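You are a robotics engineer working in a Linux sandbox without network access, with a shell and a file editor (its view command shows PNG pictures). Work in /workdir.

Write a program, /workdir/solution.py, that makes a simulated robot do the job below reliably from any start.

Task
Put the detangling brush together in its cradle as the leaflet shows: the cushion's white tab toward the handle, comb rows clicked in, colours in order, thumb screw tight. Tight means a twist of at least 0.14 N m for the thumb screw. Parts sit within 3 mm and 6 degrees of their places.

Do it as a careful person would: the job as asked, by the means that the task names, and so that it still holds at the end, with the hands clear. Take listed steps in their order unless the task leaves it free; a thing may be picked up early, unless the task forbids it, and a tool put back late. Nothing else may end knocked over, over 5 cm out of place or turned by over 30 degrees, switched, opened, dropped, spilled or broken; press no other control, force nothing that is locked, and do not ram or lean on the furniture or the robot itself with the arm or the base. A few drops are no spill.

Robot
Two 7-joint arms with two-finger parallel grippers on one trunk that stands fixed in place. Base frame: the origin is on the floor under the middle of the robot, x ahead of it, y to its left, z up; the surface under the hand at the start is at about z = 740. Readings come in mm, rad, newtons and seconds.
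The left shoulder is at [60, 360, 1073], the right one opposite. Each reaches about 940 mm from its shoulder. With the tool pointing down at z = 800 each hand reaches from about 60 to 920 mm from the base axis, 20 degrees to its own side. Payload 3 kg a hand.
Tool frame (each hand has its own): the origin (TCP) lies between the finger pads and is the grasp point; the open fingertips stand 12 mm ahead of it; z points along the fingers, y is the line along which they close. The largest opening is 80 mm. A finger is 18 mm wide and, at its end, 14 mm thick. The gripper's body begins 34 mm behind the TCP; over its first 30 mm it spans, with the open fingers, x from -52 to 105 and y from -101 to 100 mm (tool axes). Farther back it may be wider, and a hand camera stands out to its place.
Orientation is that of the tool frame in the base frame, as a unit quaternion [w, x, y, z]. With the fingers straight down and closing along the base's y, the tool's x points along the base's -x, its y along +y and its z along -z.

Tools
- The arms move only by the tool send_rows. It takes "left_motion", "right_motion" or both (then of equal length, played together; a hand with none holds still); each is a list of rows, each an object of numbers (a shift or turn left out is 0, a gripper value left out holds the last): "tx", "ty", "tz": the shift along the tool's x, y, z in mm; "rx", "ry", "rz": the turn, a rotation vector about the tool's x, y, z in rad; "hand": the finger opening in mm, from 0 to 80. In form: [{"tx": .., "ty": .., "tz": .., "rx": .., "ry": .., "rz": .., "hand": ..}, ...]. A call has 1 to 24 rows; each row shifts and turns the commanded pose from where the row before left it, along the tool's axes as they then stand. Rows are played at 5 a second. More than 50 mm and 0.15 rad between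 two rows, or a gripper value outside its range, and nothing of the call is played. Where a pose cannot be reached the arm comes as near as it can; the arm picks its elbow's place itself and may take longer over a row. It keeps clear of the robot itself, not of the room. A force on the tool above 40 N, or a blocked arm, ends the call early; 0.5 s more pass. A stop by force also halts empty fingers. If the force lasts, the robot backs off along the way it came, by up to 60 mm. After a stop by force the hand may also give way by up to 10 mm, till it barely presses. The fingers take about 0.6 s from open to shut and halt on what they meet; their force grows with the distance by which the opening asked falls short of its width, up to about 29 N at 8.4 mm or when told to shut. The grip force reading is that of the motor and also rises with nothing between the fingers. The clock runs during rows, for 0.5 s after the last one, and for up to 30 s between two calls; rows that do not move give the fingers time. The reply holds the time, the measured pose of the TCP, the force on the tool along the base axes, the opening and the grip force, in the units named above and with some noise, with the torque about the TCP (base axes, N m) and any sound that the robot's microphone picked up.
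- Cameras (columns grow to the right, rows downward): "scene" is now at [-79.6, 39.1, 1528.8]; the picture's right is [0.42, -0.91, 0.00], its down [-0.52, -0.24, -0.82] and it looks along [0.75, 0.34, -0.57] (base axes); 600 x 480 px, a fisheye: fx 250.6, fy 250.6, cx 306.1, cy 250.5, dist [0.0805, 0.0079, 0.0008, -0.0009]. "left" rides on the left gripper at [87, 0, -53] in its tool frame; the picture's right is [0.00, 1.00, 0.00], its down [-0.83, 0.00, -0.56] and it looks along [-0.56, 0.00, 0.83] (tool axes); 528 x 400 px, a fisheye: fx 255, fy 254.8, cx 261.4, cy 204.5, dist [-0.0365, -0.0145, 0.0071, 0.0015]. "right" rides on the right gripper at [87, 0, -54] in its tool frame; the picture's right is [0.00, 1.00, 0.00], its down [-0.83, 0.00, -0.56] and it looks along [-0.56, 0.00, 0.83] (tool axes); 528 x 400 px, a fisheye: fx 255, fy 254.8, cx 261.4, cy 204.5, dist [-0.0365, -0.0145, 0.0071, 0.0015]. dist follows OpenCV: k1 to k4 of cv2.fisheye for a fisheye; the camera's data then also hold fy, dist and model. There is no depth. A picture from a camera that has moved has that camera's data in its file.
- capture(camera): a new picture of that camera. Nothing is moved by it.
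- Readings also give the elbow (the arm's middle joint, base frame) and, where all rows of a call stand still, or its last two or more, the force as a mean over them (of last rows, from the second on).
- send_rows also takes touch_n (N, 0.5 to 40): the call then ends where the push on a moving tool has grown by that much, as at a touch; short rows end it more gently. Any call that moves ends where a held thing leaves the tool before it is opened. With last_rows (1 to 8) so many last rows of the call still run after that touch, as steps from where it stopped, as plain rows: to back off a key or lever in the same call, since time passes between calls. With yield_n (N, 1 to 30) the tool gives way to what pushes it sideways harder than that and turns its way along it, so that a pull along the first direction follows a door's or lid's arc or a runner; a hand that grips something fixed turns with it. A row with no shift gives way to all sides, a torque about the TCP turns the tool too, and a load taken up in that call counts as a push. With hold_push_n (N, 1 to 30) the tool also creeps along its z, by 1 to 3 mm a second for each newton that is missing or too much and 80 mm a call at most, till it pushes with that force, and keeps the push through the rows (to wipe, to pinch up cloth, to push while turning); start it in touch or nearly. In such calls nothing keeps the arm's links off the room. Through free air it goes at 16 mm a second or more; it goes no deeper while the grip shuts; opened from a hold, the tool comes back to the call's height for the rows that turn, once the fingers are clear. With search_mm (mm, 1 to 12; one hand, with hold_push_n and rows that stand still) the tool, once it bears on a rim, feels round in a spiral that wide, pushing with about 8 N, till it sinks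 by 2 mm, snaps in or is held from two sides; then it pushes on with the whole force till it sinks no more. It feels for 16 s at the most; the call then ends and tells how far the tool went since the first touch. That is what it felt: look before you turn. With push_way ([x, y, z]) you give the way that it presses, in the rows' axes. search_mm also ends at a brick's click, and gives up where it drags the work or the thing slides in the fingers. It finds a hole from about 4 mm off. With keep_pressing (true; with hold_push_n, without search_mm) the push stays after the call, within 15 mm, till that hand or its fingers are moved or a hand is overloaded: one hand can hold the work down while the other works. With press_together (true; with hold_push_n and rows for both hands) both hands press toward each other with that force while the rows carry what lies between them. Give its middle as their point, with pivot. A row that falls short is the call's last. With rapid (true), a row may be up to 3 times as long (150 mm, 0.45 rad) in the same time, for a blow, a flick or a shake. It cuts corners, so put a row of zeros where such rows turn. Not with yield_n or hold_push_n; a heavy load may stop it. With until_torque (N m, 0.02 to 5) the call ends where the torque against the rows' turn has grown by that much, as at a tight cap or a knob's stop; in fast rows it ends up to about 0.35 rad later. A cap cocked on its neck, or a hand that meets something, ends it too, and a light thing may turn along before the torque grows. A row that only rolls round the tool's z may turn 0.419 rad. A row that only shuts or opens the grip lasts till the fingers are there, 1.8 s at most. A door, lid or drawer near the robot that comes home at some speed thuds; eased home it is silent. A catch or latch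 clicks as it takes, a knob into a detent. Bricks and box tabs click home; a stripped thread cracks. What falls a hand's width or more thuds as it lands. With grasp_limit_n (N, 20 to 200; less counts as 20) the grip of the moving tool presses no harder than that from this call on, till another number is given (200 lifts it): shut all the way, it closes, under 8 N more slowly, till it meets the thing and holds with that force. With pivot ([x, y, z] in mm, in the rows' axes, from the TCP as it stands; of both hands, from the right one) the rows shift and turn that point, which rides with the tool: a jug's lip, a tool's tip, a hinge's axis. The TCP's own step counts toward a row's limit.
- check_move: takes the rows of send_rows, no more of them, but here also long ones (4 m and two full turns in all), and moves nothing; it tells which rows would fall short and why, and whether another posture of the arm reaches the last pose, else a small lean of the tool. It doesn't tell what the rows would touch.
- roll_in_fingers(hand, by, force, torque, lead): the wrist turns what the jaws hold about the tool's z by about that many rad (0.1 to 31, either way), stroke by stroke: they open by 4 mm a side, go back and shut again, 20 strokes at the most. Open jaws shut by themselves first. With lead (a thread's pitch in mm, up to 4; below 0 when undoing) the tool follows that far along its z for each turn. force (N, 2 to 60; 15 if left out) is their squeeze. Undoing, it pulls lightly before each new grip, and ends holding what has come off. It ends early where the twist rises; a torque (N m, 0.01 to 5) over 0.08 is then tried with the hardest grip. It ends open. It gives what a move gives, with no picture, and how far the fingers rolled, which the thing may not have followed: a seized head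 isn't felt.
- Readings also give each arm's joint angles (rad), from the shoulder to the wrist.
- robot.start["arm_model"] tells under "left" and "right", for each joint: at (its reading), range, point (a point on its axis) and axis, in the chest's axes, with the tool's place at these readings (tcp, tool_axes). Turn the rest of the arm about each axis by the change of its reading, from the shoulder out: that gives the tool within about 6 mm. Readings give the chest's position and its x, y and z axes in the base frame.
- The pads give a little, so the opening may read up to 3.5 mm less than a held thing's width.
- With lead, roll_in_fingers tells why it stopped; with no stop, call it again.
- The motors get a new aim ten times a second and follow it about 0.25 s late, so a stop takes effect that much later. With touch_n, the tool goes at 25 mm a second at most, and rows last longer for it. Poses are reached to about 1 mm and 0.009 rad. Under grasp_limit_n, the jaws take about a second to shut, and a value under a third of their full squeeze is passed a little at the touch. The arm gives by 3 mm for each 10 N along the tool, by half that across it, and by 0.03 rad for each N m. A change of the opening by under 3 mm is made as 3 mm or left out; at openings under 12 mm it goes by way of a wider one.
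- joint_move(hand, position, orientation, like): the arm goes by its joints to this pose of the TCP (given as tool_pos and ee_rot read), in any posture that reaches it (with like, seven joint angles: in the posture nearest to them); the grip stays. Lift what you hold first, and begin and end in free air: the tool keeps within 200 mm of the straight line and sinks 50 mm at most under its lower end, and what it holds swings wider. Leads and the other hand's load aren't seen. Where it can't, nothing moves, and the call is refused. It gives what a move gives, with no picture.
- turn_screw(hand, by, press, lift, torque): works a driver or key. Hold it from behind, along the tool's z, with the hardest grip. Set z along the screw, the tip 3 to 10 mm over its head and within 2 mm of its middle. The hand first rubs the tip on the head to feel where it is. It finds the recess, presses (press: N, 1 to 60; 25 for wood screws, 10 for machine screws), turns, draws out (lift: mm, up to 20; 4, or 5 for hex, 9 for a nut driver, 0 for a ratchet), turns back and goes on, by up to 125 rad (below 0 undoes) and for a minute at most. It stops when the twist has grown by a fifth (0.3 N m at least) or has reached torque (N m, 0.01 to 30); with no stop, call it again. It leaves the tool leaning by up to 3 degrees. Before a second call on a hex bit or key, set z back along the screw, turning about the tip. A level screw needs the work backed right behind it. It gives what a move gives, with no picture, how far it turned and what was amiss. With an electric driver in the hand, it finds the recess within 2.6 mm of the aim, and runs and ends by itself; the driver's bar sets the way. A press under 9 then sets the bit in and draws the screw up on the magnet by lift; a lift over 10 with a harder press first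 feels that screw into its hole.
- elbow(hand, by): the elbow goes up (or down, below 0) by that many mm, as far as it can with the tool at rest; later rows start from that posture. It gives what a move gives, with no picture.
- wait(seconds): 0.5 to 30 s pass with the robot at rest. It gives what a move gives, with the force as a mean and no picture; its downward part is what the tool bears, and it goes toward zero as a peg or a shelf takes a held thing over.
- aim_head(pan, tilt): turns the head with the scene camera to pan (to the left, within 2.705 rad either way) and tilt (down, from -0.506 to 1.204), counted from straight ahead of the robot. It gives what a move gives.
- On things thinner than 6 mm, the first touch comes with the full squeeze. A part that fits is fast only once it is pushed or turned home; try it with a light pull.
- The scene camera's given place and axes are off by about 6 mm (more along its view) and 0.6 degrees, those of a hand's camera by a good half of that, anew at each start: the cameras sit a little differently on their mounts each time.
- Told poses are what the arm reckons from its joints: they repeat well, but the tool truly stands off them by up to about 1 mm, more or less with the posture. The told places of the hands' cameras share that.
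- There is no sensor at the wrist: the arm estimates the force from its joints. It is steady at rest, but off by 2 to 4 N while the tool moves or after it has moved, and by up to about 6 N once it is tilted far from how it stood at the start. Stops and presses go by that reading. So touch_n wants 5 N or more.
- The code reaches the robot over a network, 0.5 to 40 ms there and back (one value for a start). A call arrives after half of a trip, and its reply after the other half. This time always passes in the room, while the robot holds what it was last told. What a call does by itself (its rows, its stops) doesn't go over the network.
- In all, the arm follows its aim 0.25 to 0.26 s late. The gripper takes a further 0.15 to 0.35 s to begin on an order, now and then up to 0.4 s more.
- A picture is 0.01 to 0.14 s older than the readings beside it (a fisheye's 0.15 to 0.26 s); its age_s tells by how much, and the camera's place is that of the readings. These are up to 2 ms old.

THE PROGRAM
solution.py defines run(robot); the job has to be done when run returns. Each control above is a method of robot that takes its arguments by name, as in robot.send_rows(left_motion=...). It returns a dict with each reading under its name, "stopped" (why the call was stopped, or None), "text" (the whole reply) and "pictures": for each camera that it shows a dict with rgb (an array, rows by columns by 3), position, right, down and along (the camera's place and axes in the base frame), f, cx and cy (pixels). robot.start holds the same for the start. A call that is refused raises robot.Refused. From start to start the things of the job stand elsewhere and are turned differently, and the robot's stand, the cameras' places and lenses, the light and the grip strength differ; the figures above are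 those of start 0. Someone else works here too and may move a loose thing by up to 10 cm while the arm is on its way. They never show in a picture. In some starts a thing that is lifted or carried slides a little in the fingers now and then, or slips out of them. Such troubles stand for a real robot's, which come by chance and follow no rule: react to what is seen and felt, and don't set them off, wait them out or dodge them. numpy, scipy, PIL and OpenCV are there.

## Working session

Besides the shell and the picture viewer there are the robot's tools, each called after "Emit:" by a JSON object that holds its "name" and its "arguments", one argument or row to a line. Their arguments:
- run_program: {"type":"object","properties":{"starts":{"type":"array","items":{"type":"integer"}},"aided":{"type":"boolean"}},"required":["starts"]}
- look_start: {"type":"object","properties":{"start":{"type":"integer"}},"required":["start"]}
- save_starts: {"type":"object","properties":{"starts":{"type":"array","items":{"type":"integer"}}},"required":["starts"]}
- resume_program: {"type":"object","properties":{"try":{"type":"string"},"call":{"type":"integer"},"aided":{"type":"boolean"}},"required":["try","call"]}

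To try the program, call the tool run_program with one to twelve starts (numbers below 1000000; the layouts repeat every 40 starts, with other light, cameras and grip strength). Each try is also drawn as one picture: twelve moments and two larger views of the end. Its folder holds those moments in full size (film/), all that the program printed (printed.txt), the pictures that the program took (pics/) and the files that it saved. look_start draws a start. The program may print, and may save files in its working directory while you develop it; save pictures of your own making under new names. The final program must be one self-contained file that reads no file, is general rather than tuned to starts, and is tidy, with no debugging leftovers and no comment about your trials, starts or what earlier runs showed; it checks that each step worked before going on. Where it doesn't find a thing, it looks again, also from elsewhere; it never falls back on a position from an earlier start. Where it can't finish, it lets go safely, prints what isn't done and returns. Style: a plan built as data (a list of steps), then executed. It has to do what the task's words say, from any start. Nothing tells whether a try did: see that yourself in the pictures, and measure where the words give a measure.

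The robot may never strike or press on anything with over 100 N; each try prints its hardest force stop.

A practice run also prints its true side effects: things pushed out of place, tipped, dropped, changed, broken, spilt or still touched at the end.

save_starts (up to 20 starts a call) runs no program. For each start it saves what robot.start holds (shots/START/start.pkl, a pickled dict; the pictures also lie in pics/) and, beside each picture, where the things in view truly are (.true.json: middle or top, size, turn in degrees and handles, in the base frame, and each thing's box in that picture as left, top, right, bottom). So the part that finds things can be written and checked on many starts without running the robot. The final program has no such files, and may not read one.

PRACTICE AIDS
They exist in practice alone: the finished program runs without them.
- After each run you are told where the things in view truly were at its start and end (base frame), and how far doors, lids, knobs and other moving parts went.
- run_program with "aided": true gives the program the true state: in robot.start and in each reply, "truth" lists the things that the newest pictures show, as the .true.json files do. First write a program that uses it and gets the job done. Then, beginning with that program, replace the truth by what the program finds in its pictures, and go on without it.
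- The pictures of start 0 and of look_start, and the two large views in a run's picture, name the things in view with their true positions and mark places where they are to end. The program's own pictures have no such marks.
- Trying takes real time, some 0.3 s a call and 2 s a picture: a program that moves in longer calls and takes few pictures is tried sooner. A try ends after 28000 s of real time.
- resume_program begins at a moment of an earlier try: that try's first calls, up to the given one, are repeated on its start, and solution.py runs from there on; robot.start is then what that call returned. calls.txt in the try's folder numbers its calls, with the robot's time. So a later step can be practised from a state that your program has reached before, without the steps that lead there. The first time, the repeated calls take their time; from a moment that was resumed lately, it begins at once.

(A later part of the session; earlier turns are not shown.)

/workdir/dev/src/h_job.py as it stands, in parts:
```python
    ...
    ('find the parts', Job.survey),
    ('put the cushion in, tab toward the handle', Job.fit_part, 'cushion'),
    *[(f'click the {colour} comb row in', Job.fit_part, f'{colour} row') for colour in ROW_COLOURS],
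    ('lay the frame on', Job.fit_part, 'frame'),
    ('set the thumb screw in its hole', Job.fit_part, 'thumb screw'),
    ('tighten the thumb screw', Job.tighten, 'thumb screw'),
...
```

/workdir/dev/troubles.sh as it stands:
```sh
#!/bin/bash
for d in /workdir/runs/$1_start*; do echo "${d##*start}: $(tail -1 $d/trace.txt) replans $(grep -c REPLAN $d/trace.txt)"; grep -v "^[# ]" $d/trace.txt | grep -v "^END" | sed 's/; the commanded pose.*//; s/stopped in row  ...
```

Emit:
{"name": "run_program", "arguments": {
  "starts": [33,35,36,37,38,39,15,19,23,24,40,44],
  "aided": true
}}

```text
start 33: the program ran to its end; ended at 1781 s after 1245 calls; force stops 0; side effects: none; picture: runs/022_start33/film.png
truly, at the start (base frame, mm): brush cushion middle [509.0, -102.0, 746.0], turned 59.0 degrees; brush frame middle [803.0, 11.0, 744.0], turned 105.0 degrees; red comb row middle [567.0, 1.0, 744.0], turned 57.0 degrees; orange comb row middle [657.0, -385.0, 744.0], turned 19.0 degrees; yellow comb row middle [819.0, -200.0, 744.0], turned 178.0 degrees; green comb row middle [712.0, 39.0, 744.0], turned -122.0 degrees; blue comb row middle [740.0, -373.0, 744.0], turned -64.0 degrees; thumb screw middle [712.0, -313.0, 751.0], turned -108.0 degrees; thumb nut middle [616.0, -472.0, 747.0], turned -90.0 degrees; brush back middle [641.0, -188.0, 755.0], turned -90.0 degrees; hair towel middle [752.0, 239.0, 761.0], its own corners [[828.0, 315.0, 743.0], [760.0, 258.0, 743.0], [613.0, 293.0, 778.0], [716.0, 116.0, 746.0]], 28% lying open; thumb nut middle [676.0, -472.0, 747.0], turned -90.0 degrees
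truly, at the end (base frame, mm): brush cushion middle [642.0, -134.0, 763.0], turned -90.0 degrees; brush frame middle [803.0, 11.0, 744.0], turned 105.0 degrees; red comb row middle [472.0, -262.0, 758.0], turned 90.0 degrees; orange comb row middle [657.0, -385.0, 744.0], turned 19.0 degrees; yellow comb row middle [819.0, -200.0, 744.0], turned 178.0 degrees; green comb row middle [712.0, 39.0, 744.0], turned -122.0 degrees; blue comb row middle [740.0, -373.0, 744.0], turned -64.0 degrees; thumb screw middle [712.0, -313.0, 751.0], turned -108.0 degrees; thumb nut middle [616.0, -472.0, 747.0], turned -90.0 degrees; thumb nut middle [676.0, -472.0, 747.0], turned -90.0 degrees
FAILED 9 troubles

start 35: the program ran to its end; ended at 1547 s after 825 calls; force stops 0; side effects: none; picture: runs/022_start35/film.png
truly, at the start (base frame, mm): brush cushion middle [613.0, 184.0, 746.0], turned 87.0 degrees; brush frame middle [795.0, 170.0, 744.0], turned -145.0 degrees; red comb row middle [838.0, -164.0, 744.0], turned -124.0 degrees; orange comb row middle [837.0, -84.0, 744.0], turned -57.0 degrees; yellow comb row middle [687.0, 205.0, 744.0], turned 112.0 degrees; green comb row middle [802.0, 4.0, 745.0], turned -5.0 degrees; blue comb row middle [540.0, 116.0, 744.0], turned 50.0 degrees; thumb screw middle [622.0, -199.0, 751.0], turned 0.0 degrees; brush back middle [641.0, -38.0, 755.0], turned -90.0 degrees; hair towel middle [751.0, 389.0, 761.0], its own corners [[828.0, 465.0, 743.0], [760.0, 408.0, 743.0], [613.0, 443.0, 778.0], [716.0, 267.0, 746.0]], 28% lying open; thumb nut middle [616.0, -322.0, 747.0], turned -90.0 degrees; thumb nut middle [676.0, -322.0, 747.0], turned -90.0 degrees
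truly, at the end (base frame, mm): brush cushion middle [641.0, 17.0, 763.0], turned -90.0 degrees; brush frame middle [642.0, 7.0, 766.0], turned -90.0 degrees; red comb row middle [641.0, 51.0, 777.0], turned -90.0 degrees; orange comb row middle [641.0, 35.0, 777.0], turned -90.0 degrees; yellow comb row middle [641.0, 19.0, 777.0], turned -89.0 degrees; green comb row middle [641.0, 3.0, 777.0], turned -90.0 degrees; blue comb row middle [641.0, -13.0, 777.0], turned -90.0 degrees; thumb screw middle [641.0, -45.0, 769.0], turned -111.0 degrees; thumb nut middle [616.0, -322.0, 747.0], turned -90.0 degrees; coarse sieve middle [616.0, -602.0, 753.0], turned -90.0 degrees; mill stand middle [681.0, -452.0, 810.0], turned -90.0 degrees
TIGHT 5 troubles

start 36: the program ran to its end; ended at 1295 s after 739 calls; force stops 0; side effects: brush frame is still touched; picture: runs/022_start36/film.png
truly, at the start (base frame, mm): brush cushion middle [440.0, 215.0, 746.0], turned -86.0 degrees; brush frame middle [729.0, 225.0, 744.0], turned 0.0 degrees; red comb row middle [708.0, 160.0, 744.0], turned 83.0 degrees; orange comb row middle [573.0, 225.0, 744.0], turned 173.0 degrees; yellow comb row middle [790.0, -160.0, 744.0], turned -166.0 degrees; green comb row middle [634.0, 227.0, 744.0], turned -132.0 degrees; blue comb row middle [778.0, 111.0, 744.0], turned -73.0 degrees; thumb screw middle [693.0, 26.0, 755.0], turned 71.0 degrees; hair towel middle [701.0, 439.0, 761.0], its own corners [[778.0, 515.0, 743.0], [710.0, 458.0, 743.0], [563.0, 493.0, 778.0], [666.0, 317.0, 746.0]], 28% lying open; thumb nut middle [626.0, -272.0, 747.0], turned -90.0 degrees; crank middle [723.0, -263.0, 759.0], turned -5.0 degrees; thumb nut middle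 [566.0, -272.0, 747.0], turned -90.0 degrees; mill stand middle [631.0, -402.0, 810.0], turned -90.0 degrees; brush back middle [591.0, 12.0, 755.0], turned -90.0 degrees; bridge bar middle [746.0, -402.0, 745.0], turned -87.0 degrees; mini blender base middle [739.0, 647.0, 782.0], turned -90.0 degrees
truly, at the end (base frame, mm): brush cushion middle [592.0, 66.0, 763.0], turned -90.0 degrees; brush frame middle [341.0, -408.0, 1034.0], turned 177.0 degrees; red comb row middle [591.0, 101.0, 777.0], turned -90.0 degrees; orange comb row middle [592.0, 85.0, 777.0], turned -90.0 degrees; yellow comb row middle [592.0, 69.0, 777.0], turned -89.0 degrees; green comb row middle [592.0, 53.0, 777.0], turned -90.0 degrees; blue comb row middle [592.0, 37.0, 777.0], turned 90.0 degrees; thumb screw middle [693.0, 26.0, 755.0], turned 71.0 degrees; hair towel middle [701.0, 439.0, 761.0], its own corners [[778.0, 515.0, 743.0], [710.0, 458.0, 743.0], [563.0, 493.0, 778.0], [666.0, 317.0, 746.0]], 28% lying open; coarse sieve middle [566.0, -552.0, 753.0], turned -90.0 degrees; brush back middle [592.0, 12.0, 755.0], turned -90.0 degrees; mill stand middle [631.0, -402.0, 810.0], turned -90.0 degrees; thumb nut middle [566.0, -272.0, 747.0], turned -90.0 degrees; fine sieve middle [656.0, -552.0, 753.0], turned -90.0 degrees; thumb nut middle [626.0, -272.0, 747.0], turned -90.0 degrees
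FAILED 11 troubles

start 37: the program ran to its end; ended at 1292 s after 823 calls; force stops 2, the hardest at 40 N; side effects: none; picture: runs/022_start37/film.png
truly, at the start (base frame, mm): brush cushion middle [631.0, 69.0, 746.0], turned -52.0 degrees; brush frame middle [755.0, 77.0, 744.0], turned 122.0 degrees; red comb row middle [406.0, 78.0, 744.0], turned 135.0 degrees; orange comb row middle [782.0, -103.0, 744.0], turned 24.0 degrees; yellow comb row middle [725.0, -237.0, 744.0], turned -132.0 degrees; green comb row middle [644.0, -296.0, 744.0], turned 60.0 degrees; blue comb row middle [753.0, -312.0, 744.0], turned -155.0 degrees; thumb screw middle [747.0, -177.0, 751.0], turned 171.0 degrees; thumb nut middle [566.0, -422.0, 747.0], turned -90.0 degrees; thumb nut middle [626.0, -422.0, 747.0], turned -90.0 degrees; crank middle [723.0, -414.0, 759.0], turned -5.0 degrees; mill stand middle [631.0, -552.0, 810.0], turned -90.0 degrees; brush back middle [591.0, -138.0, 755.0], turned -90.0 degrees; bridge bar middle [746.0, -552.0, 745.0], turned -87.0 degrees; coarse sieve middle [566.0, -702.0, 753.0], turned -90.0 degrees; fine sieve middle [656.0, -702.0, 753.0], turned -90.0 degrees
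truly, at the end (base frame, mm): brush cushion middle [473.0, -314.0, 755.0], turned 154.0 degrees; brush frame middle [464.0, -309.0, 758.0], turned 154.0 degrees; red comb row middle [504.0, -329.0, 769.0], turned 154.0 degrees; orange comb row middle [490.0, -322.0, 769.0], turned 154.0 degrees; yellow comb row middle [475.0, -315.0, 769.0], turned 154.0 degrees; green comb row middle [461.0, -308.0, 769.0], turned 154.0 degrees; blue comb row middle [447.0, -301.0, 769.0], turned 154.0 degrees; thumb screw middle [418.0, -286.0, 765.0], turned -139.0 degrees; brush back middle [424.0, -289.0, 747.0], turned 154.0 degrees; thumb nut middle [566.0, -422.0, 747.0], turned -90.0 degrees; thumb nut middle [626.0, -422.0, 747.0], turned -90.0 degrees; mill stand middle [631.0, -552.0, 810.0], turned -90.0 degrees
FAILED 13 troubles

start 38: the program ran to its end; ended at 1288 s after 650 calls; force stops 0; side effects: none; picture: runs/022_start38/film.png
truly, at the start (base frame, mm): brush cushion middle [585.0, 131.0, 746.0], turned 130.0 degrees; brush frame middle [716.0, 155.0, 744.0], turned 1.0 degrees; red comb row middle [752.0, -130.0, 745.0], turned -15.0 degrees; orange comb row middle [588.0, -243.0, 744.0], turned 49.0 degrees; yellow comb row middle [770.0, 53.0, 744.0], turned -9.0 degrees; green comb row middle [463.0, 48.0, 744.0], turned -164.0 degrees; blue comb row middle [808.0, 120.0, 744.0], turned -10.0 degrees; thumb screw middle [763.0, -200.0, 751.0], turned 140.0 degrees; brush back middle [591.0, -88.0, 755.0], turned -90.0 degrees; thumb nut middle [566.0, -372.0, 747.0], turned -90.0 degrees; hair towel middle [701.0, 339.0, 761.0], its own corners [[778.0, 415.0, 743.0], [710.0, 358.0, 743.0], [563.0, 393.0, 778.0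], [666.0, 217.0, 746.0]], 28% lying open; thumb nut middle [626.0, -372.0, 747.0], turned -90.0 degrees; crank middle [723.0, -363.0, 759.0], turned -5.0 degrees; mill stand middle [631.0, -502.0, 810.0], turned -90.0 degrees
truly, at the end (base frame, mm): brush cushion middle [590.0, -34.0, 763.0], turned -90.0 degrees; brush frame middle [590.0, -44.0, 766.0], turned -90.0 degrees; red comb row middle [590.0, 0.0, 777.0], turned -90.0 degrees; orange comb row middle [590.0, -16.0, 777.0], turned -90.0 degrees; yellow comb row middle [590.0, -32.0, 777.0], turned -91.0 degrees; green comb row middle [590.0, -48.0, 777.0], turned -90.0 degrees; blue comb row middle [590.0, -64.0, 777.0], turned -90.0 degrees; thumb screw middle [591.0, -96.0, 769.0], turned -120.0 degrees; thumb nut middle [566.0, -372.0, 747.0], turned -90.0 degrees; mill stand middle [631.0, -502.0, 810.0], turned -90.0 degrees; thumb nut middle [626.0, -372.0, 747.0], turned -90.0 degrees; coarse sieve middle [566.0, -652.0, 753.0], turned -90.0 degrees
TIGHT 2 troubles

start 39: the program ran to its end; ended at 1877 s after 979 calls; force stops 0; side effects: none; picture: runs/022_start39/film.png
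truly, at the start (base frame, mm): brush cushion middle [636.0, 184.0, 746.0], turned 88.0 degrees; brush frame middle [772.0, 143.0, 744.0], turned 5.0 degrees; red comb row middle [584.0, -8.0, 747.0], turned 162.0 degrees; orange comb row middle [830.0, -30.0, 744.0], turned 65.0 degrees; yellow comb row middle [778.0, 147.0, 744.0], turned 95.0 degrees; green comb row middle [438.0, 38.0, 744.0], turned -99.0 degrees; blue comb row middle [743.0, 220.0, 744.0], turned 35.0 degrees; thumb screw middle [814.0, -191.0, 751.0], turned -109.0 degrees; hair towel middle [751.0, 389.0, 761.0], its own corners [[828.0, 465.0, 743.0], [760.0, 408.0, 743.0], [613.0, 443.0, 778.0], [716.0, 267.0, 746.0]], 28% lying open; brush back middle [641.0, -38.0, 755.0], turned -90.0 degrees; thumb nut middle [616.0, -322.0, 747.0], turned -90.0 degrees; thumb nut middle [676.0, -322.0, 747.0], turned -90.0 degrees; mini blender base middle [789.0, 597.0, 782.0], turned -90.0 degrees; crank middle [773.0, -313.0, 759.0], turned -5.0 degrees
truly, at the end (base frame, mm): brush cushion middle [640.0, 16.0, 763.0], turned -90.0 degrees; brush frame middle [640.0, 6.0, 766.0], turned -90.0 degrees; red comb row middle [640.0, 50.0, 777.0], turned -89.0 degrees; orange comb row middle [640.0, 34.0, 777.0], turned 90.0 degrees; yellow comb row middle [640.0, 18.0, 777.0], turned -89.0 degrees; green comb row middle [640.0, 2.0, 777.0], turned 90.0 degrees; blue comb row middle [640.0, -14.0, 777.0], turned 91.0 degrees; thumb screw middle [641.0, -46.0, 769.0], turned 125.0 degrees; thumb nut middle [616.0, -322.0, 747.0], turned -90.0 degrees; coarse sieve middle [616.0, -602.0, 753.0], turned -90.0 degrees; mill stand middle [681.0, -452.0, 810.0], turned -90.0 degrees
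TIGHT 12 troubles

start 15: the program ran to its end; ended at 1473 s after 781 calls; force stops 0; side effects: none; picture: runs/022_start15/film.png
truly, at the start (base frame, mm): brush cushion middle [564.0, 101.0, 746.0], turned -1.0 degrees; brush frame middle [683.0, 130.0, 744.0], turned -101.0 degrees; red comb row middle [477.0, 61.0, 744.0], turned 116.0 degrees; orange comb row middle [628.0, -255.0, 744.0], turned -1.0 degrees; yellow comb row middle [762.0, -1.0, 744.0], turned -73.0 degrees; green comb row middle [502.0, -34.0, 744.0], turned -88.0 degrees; blue comb row middle [755.0, 127.0, 744.0], turned -107.0 degrees; thumb screw middle [767.0, -114.0, 751.0], turned -97.0 degrees; hair towel middle [701.0, 339.0, 761.0], its own corners [[778.0, 415.0, 743.0], [710.0, 358.0, 743.0], [563.0, 393.0, 778.0], [666.0, 217.0, 746.0]], 28% lying open; brush back middle [591.0, -88.0, 755.0], turned -90.0 degrees; thumb nut middle [566.0, -372.0, 747.0], turned -90.0 degrees; thumb nut middle [626.0, -372.0, 747.0], turned -90.0 degrees; crank middle [723.0, -363.0, 759.0], turned -5.0 degrees; mill stand middle [631.0, -502.0, 810.0], turned -90.0 degrees; mini blender base middle [739.0, 547.0, 782.0], turned -90.0 degrees
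truly, at the end (base frame, mm): brush cushion middle [591.0, -34.0, 763.0], turned -89.0 degrees; brush frame middle [592.0, -44.0, 766.0], turned -89.0 degrees; red comb row middle [590.0, 0.0, 777.0], turned -89.0 degrees; orange comb row middle [591.0, -16.0, 777.0], turned -90.0 degrees; yellow comb row middle [591.0, -32.0, 777.0], turned 91.0 degrees; green comb row middle [591.0, -48.0, 777.0], turned -88.0 degrees; blue comb row middle [591.0, -64.0, 777.0], turned -89.0 degrees; thumb screw middle [591.0, -96.0, 769.0], turned -7.0 degrees; thumb nut middle [566.0, -372.0, 747.0], turned -90.0 degrees; mill stand middle [631.0, -502.0, 810.0], turned -90.0 degrees; thumb nut middle [626.0, -372.0, 747.0], turned -90.0 degrees; coarse sieve middle [566.0, -652.0, 753.0], turned -90.0 degrees
TIGHT 4 troubles

start 19: the program ran to its end; ended at 1562 s after 830 calls; force stops 0; side effects: none; picture: runs/022_start19/film.png
truly, at the start (base frame, mm): brush cushion middle [512.0, 121.0, 746.0], turned 163.0 degrees; brush frame middle [767.0, 140.0, 744.0], turned 23.0 degrees; red comb row middle [705.0, -224.0, 744.0], turned -90.0 degrees; orange comb row middle [837.0, 135.0, 744.0], turned -148.0 degrees; yellow comb row middle [803.0, -87.0, 745.0], turned -52.0 degrees; green comb row middle [589.0, 203.0, 744.0], turned -44.0 degrees; blue comb row middle [735.0, 205.0, 744.0], turned 157.0 degrees; thumb screw middle [769.0, -11.0, 756.0], turned -141.0 degrees; thumb nut middle [616.0, -322.0, 747.0], turned -90.0 degrees; thumb nut middle [676.0, -322.0, 747.0], turned -90.0 degrees; crank middle [773.0, -313.0, 759.0], turned -5.0 degrees; mill stand middle [681.0, -452.0, 810.0], turned -90.0 degrees; brush back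 middle [641.0, -38.0, 755.0], turned -90.0 degrees; hair towel middle [751.0, 389.0, 761.0], its own corners [[828.0, 465.0, 743.0], [760.0, 408.0, 743.0], [613.0, 443.0, 778.0], [716.0, 267.0, 746.0]], 28% lying open; bridge bar middle [796.0, -452.0, 745.0], turned -87.0 degrees; coarse sieve middle [616.0, -602.0, 753.0], turned -90.0 degrees
truly, at the end (base frame, mm): brush cushion middle [641.0, 17.0, 763.0], turned -90.0 degrees; brush frame middle [642.0, 7.0, 766.0], turned -89.0 degrees; red comb row middle [641.0, 51.0, 777.0], turned -90.0 degrees; orange comb row middle [641.0, 35.0, 777.0], turned -89.0 degrees; yellow comb row middle [641.0, 19.0, 777.0], turned -90.0 degrees; green comb row middle [641.0, 3.0, 777.0], turned -91.0 degrees; blue comb row middle [641.0, -13.0, 777.0], turned -90.0 degrees; thumb screw middle [641.0, -45.0, 769.0], turned 153.0 degrees; thumb nut middle [616.0, -322.0, 747.0], turned -90.0 degrees; coarse sieve middle [616.0, -602.0, 753.0], turned -90.0 degrees; mill stand middle [681.0, -452.0, 810.0], turned -90.0 degrees
TIGHT 4 troubles

start 23: the program ran to its end; ended at 1572 s after 813 calls; force stops 0; side effects: none; picture: runs/022_start23/film.png
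truly, at the start (base frame, mm): brush cushion middle [513.0, 195.0, 746.0], turned -40.0 degrees; brush frame middle [673.0, 176.0, 744.0], turned 12.0 degrees; red comb row middle [659.0, -222.0, 744.0], turned -4.0 degrees; orange comb row middle [747.0, 82.0, 747.0], turned 0.0 degrees; yellow comb row middle [776.0, 163.0, 744.0], turned 103.0 degrees; green comb row middle [446.0, -46.0, 744.0], turned 23.0 degrees; blue comb row middle [679.0, 18.0, 745.0], turned 177.0 degrees; thumb screw middle [788.0, 0.0, 751.0], turned -6.0 degrees; thumb nut middle [566.0, -322.0, 747.0], turned -90.0 degrees; thumb nut middle [626.0, -322.0, 747.0], turned -90.0 degrees; crank middle [723.0, -313.0, 759.0], turned -5.0 degrees; hair towel middle [701.0, 389.0, 761.0], its own corners [[778.0, 465.0, 743.0], [710.0, 408.0, 743.0], [563.0, 443.0, 778.0], [666.0, 267.0, 746.0]], 28% lying open; brush back middle [591.0, -38.0, 755.0], turned -90.0 degrees; mill stand middle [631.0, -452.0, 810.0], turned -90.0 degrees; bridge bar middle [746.0, -452.0, 745.0], turned -87.0 degrees
truly, at the end (base frame, mm): brush cushion middle [590.0, 15.0, 763.0], turned -90.0 degrees; brush frame middle [590.0, 4.0, 766.0], turned -90.0 degrees; red comb row middle [590.0, 49.0, 777.0], turned -90.0 degrees; orange comb row middle [590.0, 33.0, 777.0], turned 90.0 degrees; yellow comb row middle [590.0, 17.0, 777.0], turned -90.0 degrees; green comb row middle [590.0, 1.0, 777.0], turned -89.0 degrees; blue comb row middle [590.0, -15.0, 777.0], turned -90.0 degrees; thumb screw middle [591.0, -46.0, 769.0], turned -96.0 degrees; thumb nut middle [566.0, -322.0, 747.0], turned -90.0 degrees; coarse sieve middle [566.0, -602.0, 753.0], turned -90.0 degrees; mill stand middle [631.0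, -452.0, 810.0], turned -90.0 degrees; thumb nut middle [626.0, -322.0, 747.0], turned -90.0 degrees
TIGHT 6 troubles

start 24: the program ran to its end; ended at 1692 s after 914 calls; force stops 1, the hardest at 40 N; side effects: none; picture: runs/022_start24/film.png
truly, at the start (base frame, mm): brush cushion middle [501.0, 42.0, 746.0], turned -69.0 degrees; brush frame middle [797.0, 162.0, 744.0], turned 114.0 degrees; red comb row middle [710.0, -121.0, 744.0], turned -38.0 degrees; orange comb row middle [816.0, -224.0, 744.0], turned -67.0 degrees; yellow comb row middle [705.0, -201.0, 744.0], turned -126.0 degrees; green comb row middle [780.0, -149.0, 744.0], turned -157.0 degrees; blue comb row middle [679.0, 206.0, 744.0], turned -165.0 degrees; thumb screw middle [761.0, -5.0, 755.0], turned 159.0 degrees; thumb nut middle [616.0, -322.0, 747.0], turned -90.0 degrees; thumb nut middle [676.0, -322.0, 747.0], turned -90.0 degrees; brush back middle [641.0, -38.0, 755.0], turned -90.0 degrees; crank middle [773.0, -313.0, 759.0], turned -5.0 degrees; mill stand middle [681.0, -452.0, 810.0], turned -90.0 degrees; hair towel middle [751.0, 389.0, 761.0], its own corners [[828.0, 465.0, 743.0], [760.0, 408.0, 743.0], [613.0, 443.0, 778.0], [716.0, 267.0, 746.0]], 28% lying open; bridge bar middle [796.0, -452.0, 745.0], turned -87.0 degrees
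truly, at the end (base frame, mm): brush cushion middle [641.0, 16.0, 763.0], turned -90.0 degrees; brush frame middle [641.0, 6.0, 766.0], turned -89.0 degrees; red comb row middle [640.0, 51.0, 777.0], turned -88.0 degrees; orange comb row middle [641.0, 35.0, 777.0], turned -88.0 degrees; yellow comb row middle [641.0, 19.0, 777.0], turned 90.0 degrees; green comb row middle [641.0, 3.0, 777.0], turned 91.0 degrees; blue comb row middle [641.0, -13.0, 777.0], turned 92.0 degrees; thumb screw middle [641.0, -46.0, 769.0], turned 62.0 degrees; thumb nut middle [616.0, -322.0, 747.0], turned -90.0 degrees; coarse sieve middle [616.0, -602.0, 753.0], turned -90.0 degrees; mill stand middle [681.0, -452.0, 810.0], turned -90.0 degrees
TIGHT 7 troubles

start 40: the program ran to its end; ended at 1411 s after 884 calls; force stops 1, the hardest at 40 N; side effects: none; picture: runs/022_start40/film.png
truly, at the start (base frame, mm): brush cushion middle [453.0, 118.0, 746.0], turned -83.0 degrees; brush frame middle [675.0, 88.0, 744.0], turned -16.0 degrees; red comb row middle [778.0, -87.0, 744.0], turned -62.0 degrees; orange comb row middle [764.0, 175.0, 744.0], turned -84.0 degrees; yellow comb row middle [664.0, 178.0, 744.0], turned 69.0 degrees; green comb row middle [755.0, -263.0, 744.0], turned -103.0 degrees; blue comb row middle [663.0, -33.0, 744.0], turned -61.0 degrees; thumb screw middle [767.0, -190.0, 751.0], turned -171.0 degrees; hair towel middle [701.0, 339.0, 761.0], its own corners [[778.0, 415.0, 743.0], [710.0, 358.0, 743.0], [563.0, 393.0, 778.0], [666.0, 217.0, 746.0]], 28% lying open; thumb nut middle [626.0, -372.0, 747.0], turned -90.0 degrees; crank middle [723.0, -363.0, 759.0], turned -5.0 degrees; thumb nut middle [566.0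, -372.0, 747.0], turned -90.0 degrees; brush back middle [591.0, -88.0, 755.0], turned -90.0 degrees; mill stand middle [631.0, -502.0, 810.0], turned -90.0 degrees; bridge bar middle [746.0, -502.0, 745.0], turned -87.0 degrees; mini blender base middle [739.0, 547.0, 782.0], turned -90.0 degrees
truly, at the end (base frame, mm): brush cushion middle [460.0, -134.0, 755.0], turned -154.0 degrees; brush frame middle [451.0, -138.0, 758.0], turned -154.0 degrees; red comb row middle [491.0, -118.0, 769.0], turned -154.0 degrees; orange comb row middle [476.0, -125.0, 769.0], turned -154.0 degrees; yellow comb row middle [462.0, -133.0, 769.0], turned -154.0 degrees; green comb row middle [448.0, -140.0, 769.0], turned -154.0 degrees; blue comb row middle [433.0, -147.0, 769.0], turned -155.0 degrees; thumb screw middle [404.0, -161.0, 765.0], turned -11.0 degrees; thumb nut middle [566.0, -372.0, 747.0], turned -90.0 degrees; mill stand middle [631.0, -502.0, 810.0], turned -90.0 degrees; thumb nut middle [626.0, -372.0, 747.0], turned -90.0 degrees; coarse sieve middle [566.0, -652.0, 753.0], turned -90.0 degrees; brush back middle [411.0, -157.0, 747.0], turned -154.0 degrees
FAILED 9 troubles

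start 44: the program ran to its end; ended at 1040 s after 627 calls; force stops 0; side effects: none; picture: runs/022_start44/film.png
truly, at the start (base frame, mm): brush cushion middle [416.0, -30.0, 746.0], turned -177.0 degrees; brush frame middle [700.0, 158.0, 744.0], turned 2.0 degrees; red comb row middle [724.0, -268.0, 744.0], turned 172.0 degrees; orange comb row middle [623.0, -282.0, 744.0], turned 139.0 degrees; yellow comb row middle [580.0, 102.0, 744.0], turned -17.0 degrees; green comb row middle [737.0, 79.0, 744.0], turned -30.0 degrees; blue comb row middle [454.0, 143.0, 744.0], turned 42.0 degrees; thumb screw middle [777.0, -52.0, 751.0], turned 10.0 degrees; brush back middle [591.0, -88.0, 755.0], turned -90.0 degrees; thumb nut middle [566.0, -372.0, 747.0], turned -90.0 degrees; thumb nut middle [626.0, -372.0, 747.0], turned -90.0 degrees; hair towel middle [701.0, 339.0, 761.0], its own corners [[778.0, 415.0, 743.0], [710.0, 358.0, 743.0], [563.0, 393.0, 778.0], [666.0, 217.0, 746.0]], 28% lying open; crank middle [723.0, -363.0, 759.0], turned -5.0 degrees
truly, at the end (base frame, mm): brush cushion middle [592.0, -33.0, 763.0], turned -90.0 degrees; brush frame middle [568.0, -65.0, 778.0], turned -93.0 degrees; orange comb row middle [592.0, -15.0, 777.0], turned -90.0 degrees; yellow comb row middle [592.0, -31.0, 777.0], turned -89.0 degrees; green comb row middle [592.0, -47.0, 777.0], turned -89.0 degrees; blue comb row middle [592.0, -63.0, 777.0], turned -91.0 degrees; thumb screw middle [777.0, -52.0, 751.0], turned 10.0 degrees; thumb nut middle [566.0, -372.0, 747.0], turned -90.0 degrees; mill stand middle [631.0, -502.0, 810.0], turned -90.0 degrees; thumb nut middle [626.0, -372.0, 747.0], turned -90.0 degrees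; coarse sieve middle [566.0, -652.0, 753.0], turned -90.0 degrees
FAILED 11 troubles
```

```bash
cd /workdir; dev/troubles.sh 022 | sed 's/click the \([a-z]*\) comb row in/\1/; s/set the thumb screw in its hole/screw/; s/put the cushion in, tab toward the handle/cushion/'
```

```text
15: END calls 781 t 1473 cpu 181 replans 3
   1 cushion: DROPPED at [-11.   1.   0.]
   1 yellow: DROPPED at [-2.  1.  0.]
   1 lay the frame on: DROPPED at [-13. -13.   0.]
   1 screw: DROPPED at [-4. -0.  0.]
19: END calls 830 t 1562 cpu 211 replans 7
   1 cushion: DROPPED at [-2. -2.  0.]
   1 red: DROPPED at [-34.  22.   0.]
   1 orange: DROPPED at [ 1. -1.  0.]
   1 screw: DROPPED at [ -4. -22.   0.]
23: END calls 813 t 1572 cpu 246 replans 2
   1 cushion: DROPPED at [-1.  3.  0.]
   1 red: DROPPED at [-33. -24.   0.]
   1 orange: DROPPED at [-3.  2.  0.]
   1 yellow: DROPPED at [-3. -2.  0.]
   1 green: DROPPED at [-24. -20.   0.]
   1 lay the frame on: DROPPED at [-0. -2.  0.]
24: END calls 914 t 1692 cpu 245 replans 4
   1 orange: DROPPED at [-24.   7.   0.]
   1 yellow: DROPPED at [0. 2. 0.]
   1 green: the fingers did not close on the green row as expected
   1 green: DROPPED at [  4. -23.   0.]
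   1 blue: DROPPED at [-4. -1.  0.]
   1 lay the frame on: DROPPED at [-2.  0.  0.]
   1 screw: DROPPED at [-18.  -2.   0.]
33: END calls 1245 t 1781 cpu 232 replans 0
   1 cushion: DROPPED at [-9. 16.  0.]
   1 cushion: the right arm was stopped: the held thing left the tool
   1 red: DROPPED at [-19.  -3.   0.]
   5 red: the red row did not get to its place
   1 Not done
35: END calls 825 t 1547 cpu 217 replans 4
   1 cushion: DROPPED at [-6. -7.  0.]
   1 red: DROPPED at [-13.  -8.   0.]
   1 orange: DROPPED at [ 2. 14.  0.]
   1 yellow: DROPPED at [-4. -3.  0.]
   1 blue: DROPPED at [-0.  0.  0.]
36: END calls 739 t 1295 cpu 288 replans 0
   1 cushion: DROPPED at [-11. -10.   0.]
   1 green: the right arm was stopped: the held thing left the tool
   1 blue: the left arm was stopped: the held thing left the tool
   1 blue: the right arm was stopped: the held thing left the tool
   1 lay the frame on: DROPPED at [-10. -12.   0.]
   1 lay the frame on: the fingers did not close on the frame as expected
   4 lay the frame on: the hand fell short of its pose
   1 Not done
37: END calls 823 t 1292 cpu 229 replans 5
   1 cushion: the right arm was stopped: the held thing left the tool
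   1 red: DROPPED at [4. 6. 0.]
   1 lay the frame on: DROPPED at [-27.   4.   0.]
   1 screw: DROPPED at [-0.  0.  0.]
   1 screw: the right arm was stopped: the force on the tool changed by as much as was asked
   1 laying a part down: the right arm was stopped: the force on the tool changed by as much as was asked
   1 screw: the right arm was stopped: the force on the tool changed by as much as was asked
   1 laying a part down: the right arm was stopped: the force on the tool passed its limit at 40 N (the readings are from after the stop)
   1 screw: the right arm was stopped: the force on the tool changed by as much as was asked
   1 laying a part down: the right arm was stopped: the force on the tool passed its limit at 40 N (the readings are from after the stop)
   2 screw: the fingers met something at the thumb screw
   1 Not done
38: END calls 650 t 1288 cpu 139 replans 0
   1 cushion: DROPPED at [1. 0. 0.]
   1 screw: DROPPED at [-2. -0.  0.]
39: END calls 979 t 1877 cpu 310 replans 1
   1 cushion: the right arm was stopped: the held thing left the tool
   1 cushion: DROPPED at [-34. -15.   0.]
   1 orange: the right arm was stopped: the held thing left the tool
   1 orange: DROPPED at [-2. 14.  0.]
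   1 green: DROPPED at [-6. -1.  0.]
   1 green: the left arm was stopped: the force on the tool changed by as much as was asked
   1 blue: the left arm was stopped: the held thing left the tool
   1 blue: the right arm was stopped: the held thing left the tool
   1 blue: DROPPED at [-1.  2.  0.]
   1 blue: the right arm was stopped: the held thing left the tool
   1 lay the frame on: DROPPED at [-1. -1.  0.]
   1 screw: DROPPED at [0. 2. 0.]
40: END calls 884 t 1411 cpu 285 replans 14
   1 blue: DROPPED at [-19.   1.   0.]
   1 screw: DROPPED at [-2.  2.  0.]
   1 screw: the fingers met something at the thumb screw
   1 screw: the thumb screw did not get to its place
   1 screw: the right arm was stopped: the force on the tool changed by as much as was asked
   1 laying a part down: the right arm was stopped: the force on the tool passed its limit at 40 N (the readings are from after the stop)
   2 screw: the fingers met something at the thumb screw
   1 Not done
44: END calls 627 t 1040 cpu 205 replans 1
   1 cushion: DROPPED at [-4. -1.  0.]
   1 red: DROPPED at [-3. -2.  0.]
   1 yellow: the right arm was stopped: the held thing left the tool
   1 blue: the right arm was stopped: the held thing left the tool
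   1 lay the frame on: DROPPED at [-29. -22.   0.]
   5 lay the frame on: there is no room to take the frame
   1 Not done
```

```bash
cd /workdir; for s in 37 40; do echo == $s; grep -A22 "screw in its hole: DROPPED" runs/022_start$s/trace.txt | cut -c1-190; done
```

```text
== 37
set the thumb screw in its hole: DROPPED at [-0.  0.  0.]
#596 t942 recover op 0.0 held True
#599 t946 seek thumb screw
   #602 seek -> thumb screw [ 614.6 -131.3  750.5] r0/0 ov 0.63 sup 0.24 nv1 err [ 23.6  14.7 -22.5] ttilt 0
   #608 inspect -> thumb screw [ 591.4 -146.4  772.7] r0/85 ov 0.92 sup 0.60 nv3 err [ 0.4 -0.4 -0.3] ttilt 0
#608 t962 approach shift right w21.2 m5.0 lean 3 thumb screw [ 591.4 -146.4  772.7] r0/85 ov 0.92 sup 0.60 nv3 err [ 0.4 -0.4 -0.3] ttilt 0
   #616 pick -> op 21.3
      #620 send_rows {'touch_n': 6.0} [420.6, -211.9, 777.7] F [0.9, 0.3, -2.5] op 21.3 ['stopped in row 6 (right hand): TOUCH']
   #628 inspect -> thumb screw [ 420.4 -212.5  765.3] r0/85 ov 0.89 sup 0.62 nv2 err [-0.6 -1.5  0.3] ttilt 0
#628 t993 approach shift right w21.2 m5.0 lean 0 thumb screw [ 420.4 -212.5  765.3] r0/85 ov 0.89 sup 0.62 nv2 err [-0.6 -1.5  0.3] ttilt 0
   #635 pick -> op 21.1
      #639 send_rows {'touch_n': 6.0} [422.0, -209.9, 778.0] F [0.9, 1.0, 4.0] op 21.1 ['stopped in row 6 (right hand): TOUCH']
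   #647 inspect -> thumb screw [ 419.9 -210.5  764.6] r0/87 ov 0.90 sup 0.73 nv2 err [-1.1 -0.5 -0.4] ttilt 0
#647 t1021 approach shift right w21.2 m5.0 lean 2 thumb screw [ 419.9 -210.5  764.6] r0/87 ov 0.90 sup 0.73 nv2 err [-1.1 -0.5 -0.4] ttilt 0
   #650 approach -> REPLAN thumb screw [ 419.9 -211.1  764.9] r0/85 ov 0.93 sup 0.62 nv3 err [-1.1 -1.1 -0.1] ttilt 0
#650 t1028 approach shift right w21.2 m5.0 lean 0 thumb screw [ 419.9 -211.1  764.9] r0/85 ov 0.93 sup 0.62 nv3 err [-1.1 -1.1 -0.1] ttilt 0
   #659 pick -> op 21.1
      #663 send_rows {'touch_n': 6.0} [421.2, -212.0, 778.7] F [0.2, 1.2, 0.9] op 21.1 ['stopped in row 5 (right hand): TOUCH']
   #671 inspect -> thumb screw [ 419.9 -204.6  771.2] r0/16 ov 0.88 sup 0.49 nv2 err [-1.1  6.4  6.2] ttilt 0
#671 t1055 approach shift right w21.2 m5.0 lean 1 thumb screw [ 419.9 -204.6  771.2] r0/16 ov 0.88 sup 0.49 nv2 err [-1.1  6.4  6.2] ttilt 0
   #679 pick -> op 21.1
      #682 send_rows {'touch_n': 8.0} [417.2, -204.3, 775.9] F [-0.5, 1.7, 8.9] op 21.1 ['stopped in row 2 (right hand): TOUCH']
set the thumb screw in its hole: the right arm was stopped: stopped in row 2 (right hand): the force on the tool changed by as much as was asked; the commanded pose now lies on the row's lin
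== 40
set the thumb screw in its hole: DROPPED at [-2.  2.  0.]
#572 t937 recover op 0.0 held True
#575 t941 seek thumb screw
   #578 seek -> thumb screw [604.8 -86.6 750.8] r0/0 ov 0.65 sup 0.30 nv1 err [ 13.8   9.4 -22.2] ttilt 0
   #584 inspect -> thumb screw [591.7 -95.7 772.9] r0/87 ov 0.85 sup 0.76 nv3 err [ 0.7  0.3 -0.1] ttilt 0
#584 t956 approach shift right w21.2 m5.0 lean 0 thumb screw [591.7 -95.7 772.9] r0/87 ov 0.85 sup 0.76 nv3 err [ 0.7  0.3 -0.1] ttilt 0
   #591 pick -> op 20.8
      #595 send_rows {'touch_n': 6.0} [403.5, -161.2, 777.3] F [1.8, -0.1, 1.3] op 20.8 ['stopped in row 7 (right hand): TOUCH']
   #603 inspect -> thumb screw [ 402.1 -161.2  765.4] r0/84 ov 0.84 sup 0.64 nv2 err [-0.9 -0.2  0.4] ttilt 0
#603 t987 approach shift right w21.2 m5.0 lean 4 thumb screw [ 402.1 -161.2  765.4] r0/84 ov 0.84 sup 0.64 nv2 err [-0.9 -0.2  0.4] ttilt 0
   #611 pick -> op 21.0
      #615 send_rows {'touch_n': 6.0} [404.4, -160.6, 779.4] F [1.2, 0.0, 1.7] op 20.8 ['stopped in row 4 (right hand): TOUCH']
   #623 inspect -> thumb screw [ 404.9 -154.5  770.2] r0/22 ov 0.88 sup 0.48 nv2 err [2.9 6.5 5.2] ttilt 0
#623 t1016 approach shift right w21.2 m5.0 lean 1 thumb screw [ 404.9 -154.5  770.2] r0/22 ov 0.88 sup 0.48 nv2 err [2.9 6.5 5.2] ttilt 0
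   #627 approach -> REPLAN thumb screw [ 403.8 -154.   769.2] r0/29 ov 0.87 sup 0.54 nv3 err [1.8 7.  4.2] ttilt 0
#627 t1023 approach shift right w21.2 m5.0 lean 10 thumb screw [ 403.8 -154.   769.2] r0/29 ov 0.87 sup 0.54 nv3 err [1.8 7.  4.2] ttilt 0
   #632 approach -> REPLAN thumb screw [ 403.2 -153.4  768.3] r0/34 ov 0.85 sup 0.61 nv3 err [1.2 7.6 3.3] ttilt 0
#632 t1029 approach shift right w21.2 m5.0 lean 20 thumb screw [ 403.2 -153.4  768.3] r0/34 ov 0.85 sup 0.61 nv3 err [1.2 7.6 3.3] ttilt 0
   #637 approach -> REPLAN thumb screw [ 402.5 -153.   770.8] r0/15 ov 0.85 sup 0.50 nv3 err [0.5 8.  5.8] ttilt 0
#637 t1034 approach shift right w21.2 m5.0 lean 1 thumb screw [ 402.5 -153.   770.8] r0/15 ov 0.85 sup 0.50 nv3 err [0.5 8.  5.8] ttilt 0
   #642 approach -> REPLAN thumb screw [ 402.3 -161.1  765.4] r0/84 ov 0.83 sup 0.60 nv3 err [ 0.3 -0.1  0.4] ttilt 0
#642 t1042 approach shift right w21.2 m5.0 lean 4 thumb screw [ 402.3 -161.1  765.4] r0/84 ov 0.83 sup 0.60 nv3 err [ 0.3 -0.1  0.4] ttilt 0
   #651 pick -> op 20.8
```

```bash
cd /workdir; wc -l dev/src/*; cat dev/build.sh
```

```text
   85 dev/src/a_head.py
  201 dev/src/b_shapes.py
  114 dev/src/c_parts.py
  325 dev/src/d_vision.py
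  124 dev/src/e_arm.py
  255 dev/src/f_bench.py
  190 dev/src/g_plan.py
  387 dev/src/h_job.py
 1681 total
#!/bin/bash
# usage: build.sh [extra files appended]
cd /workdir; cat dev/src/*.py "$@" > solution.py
```

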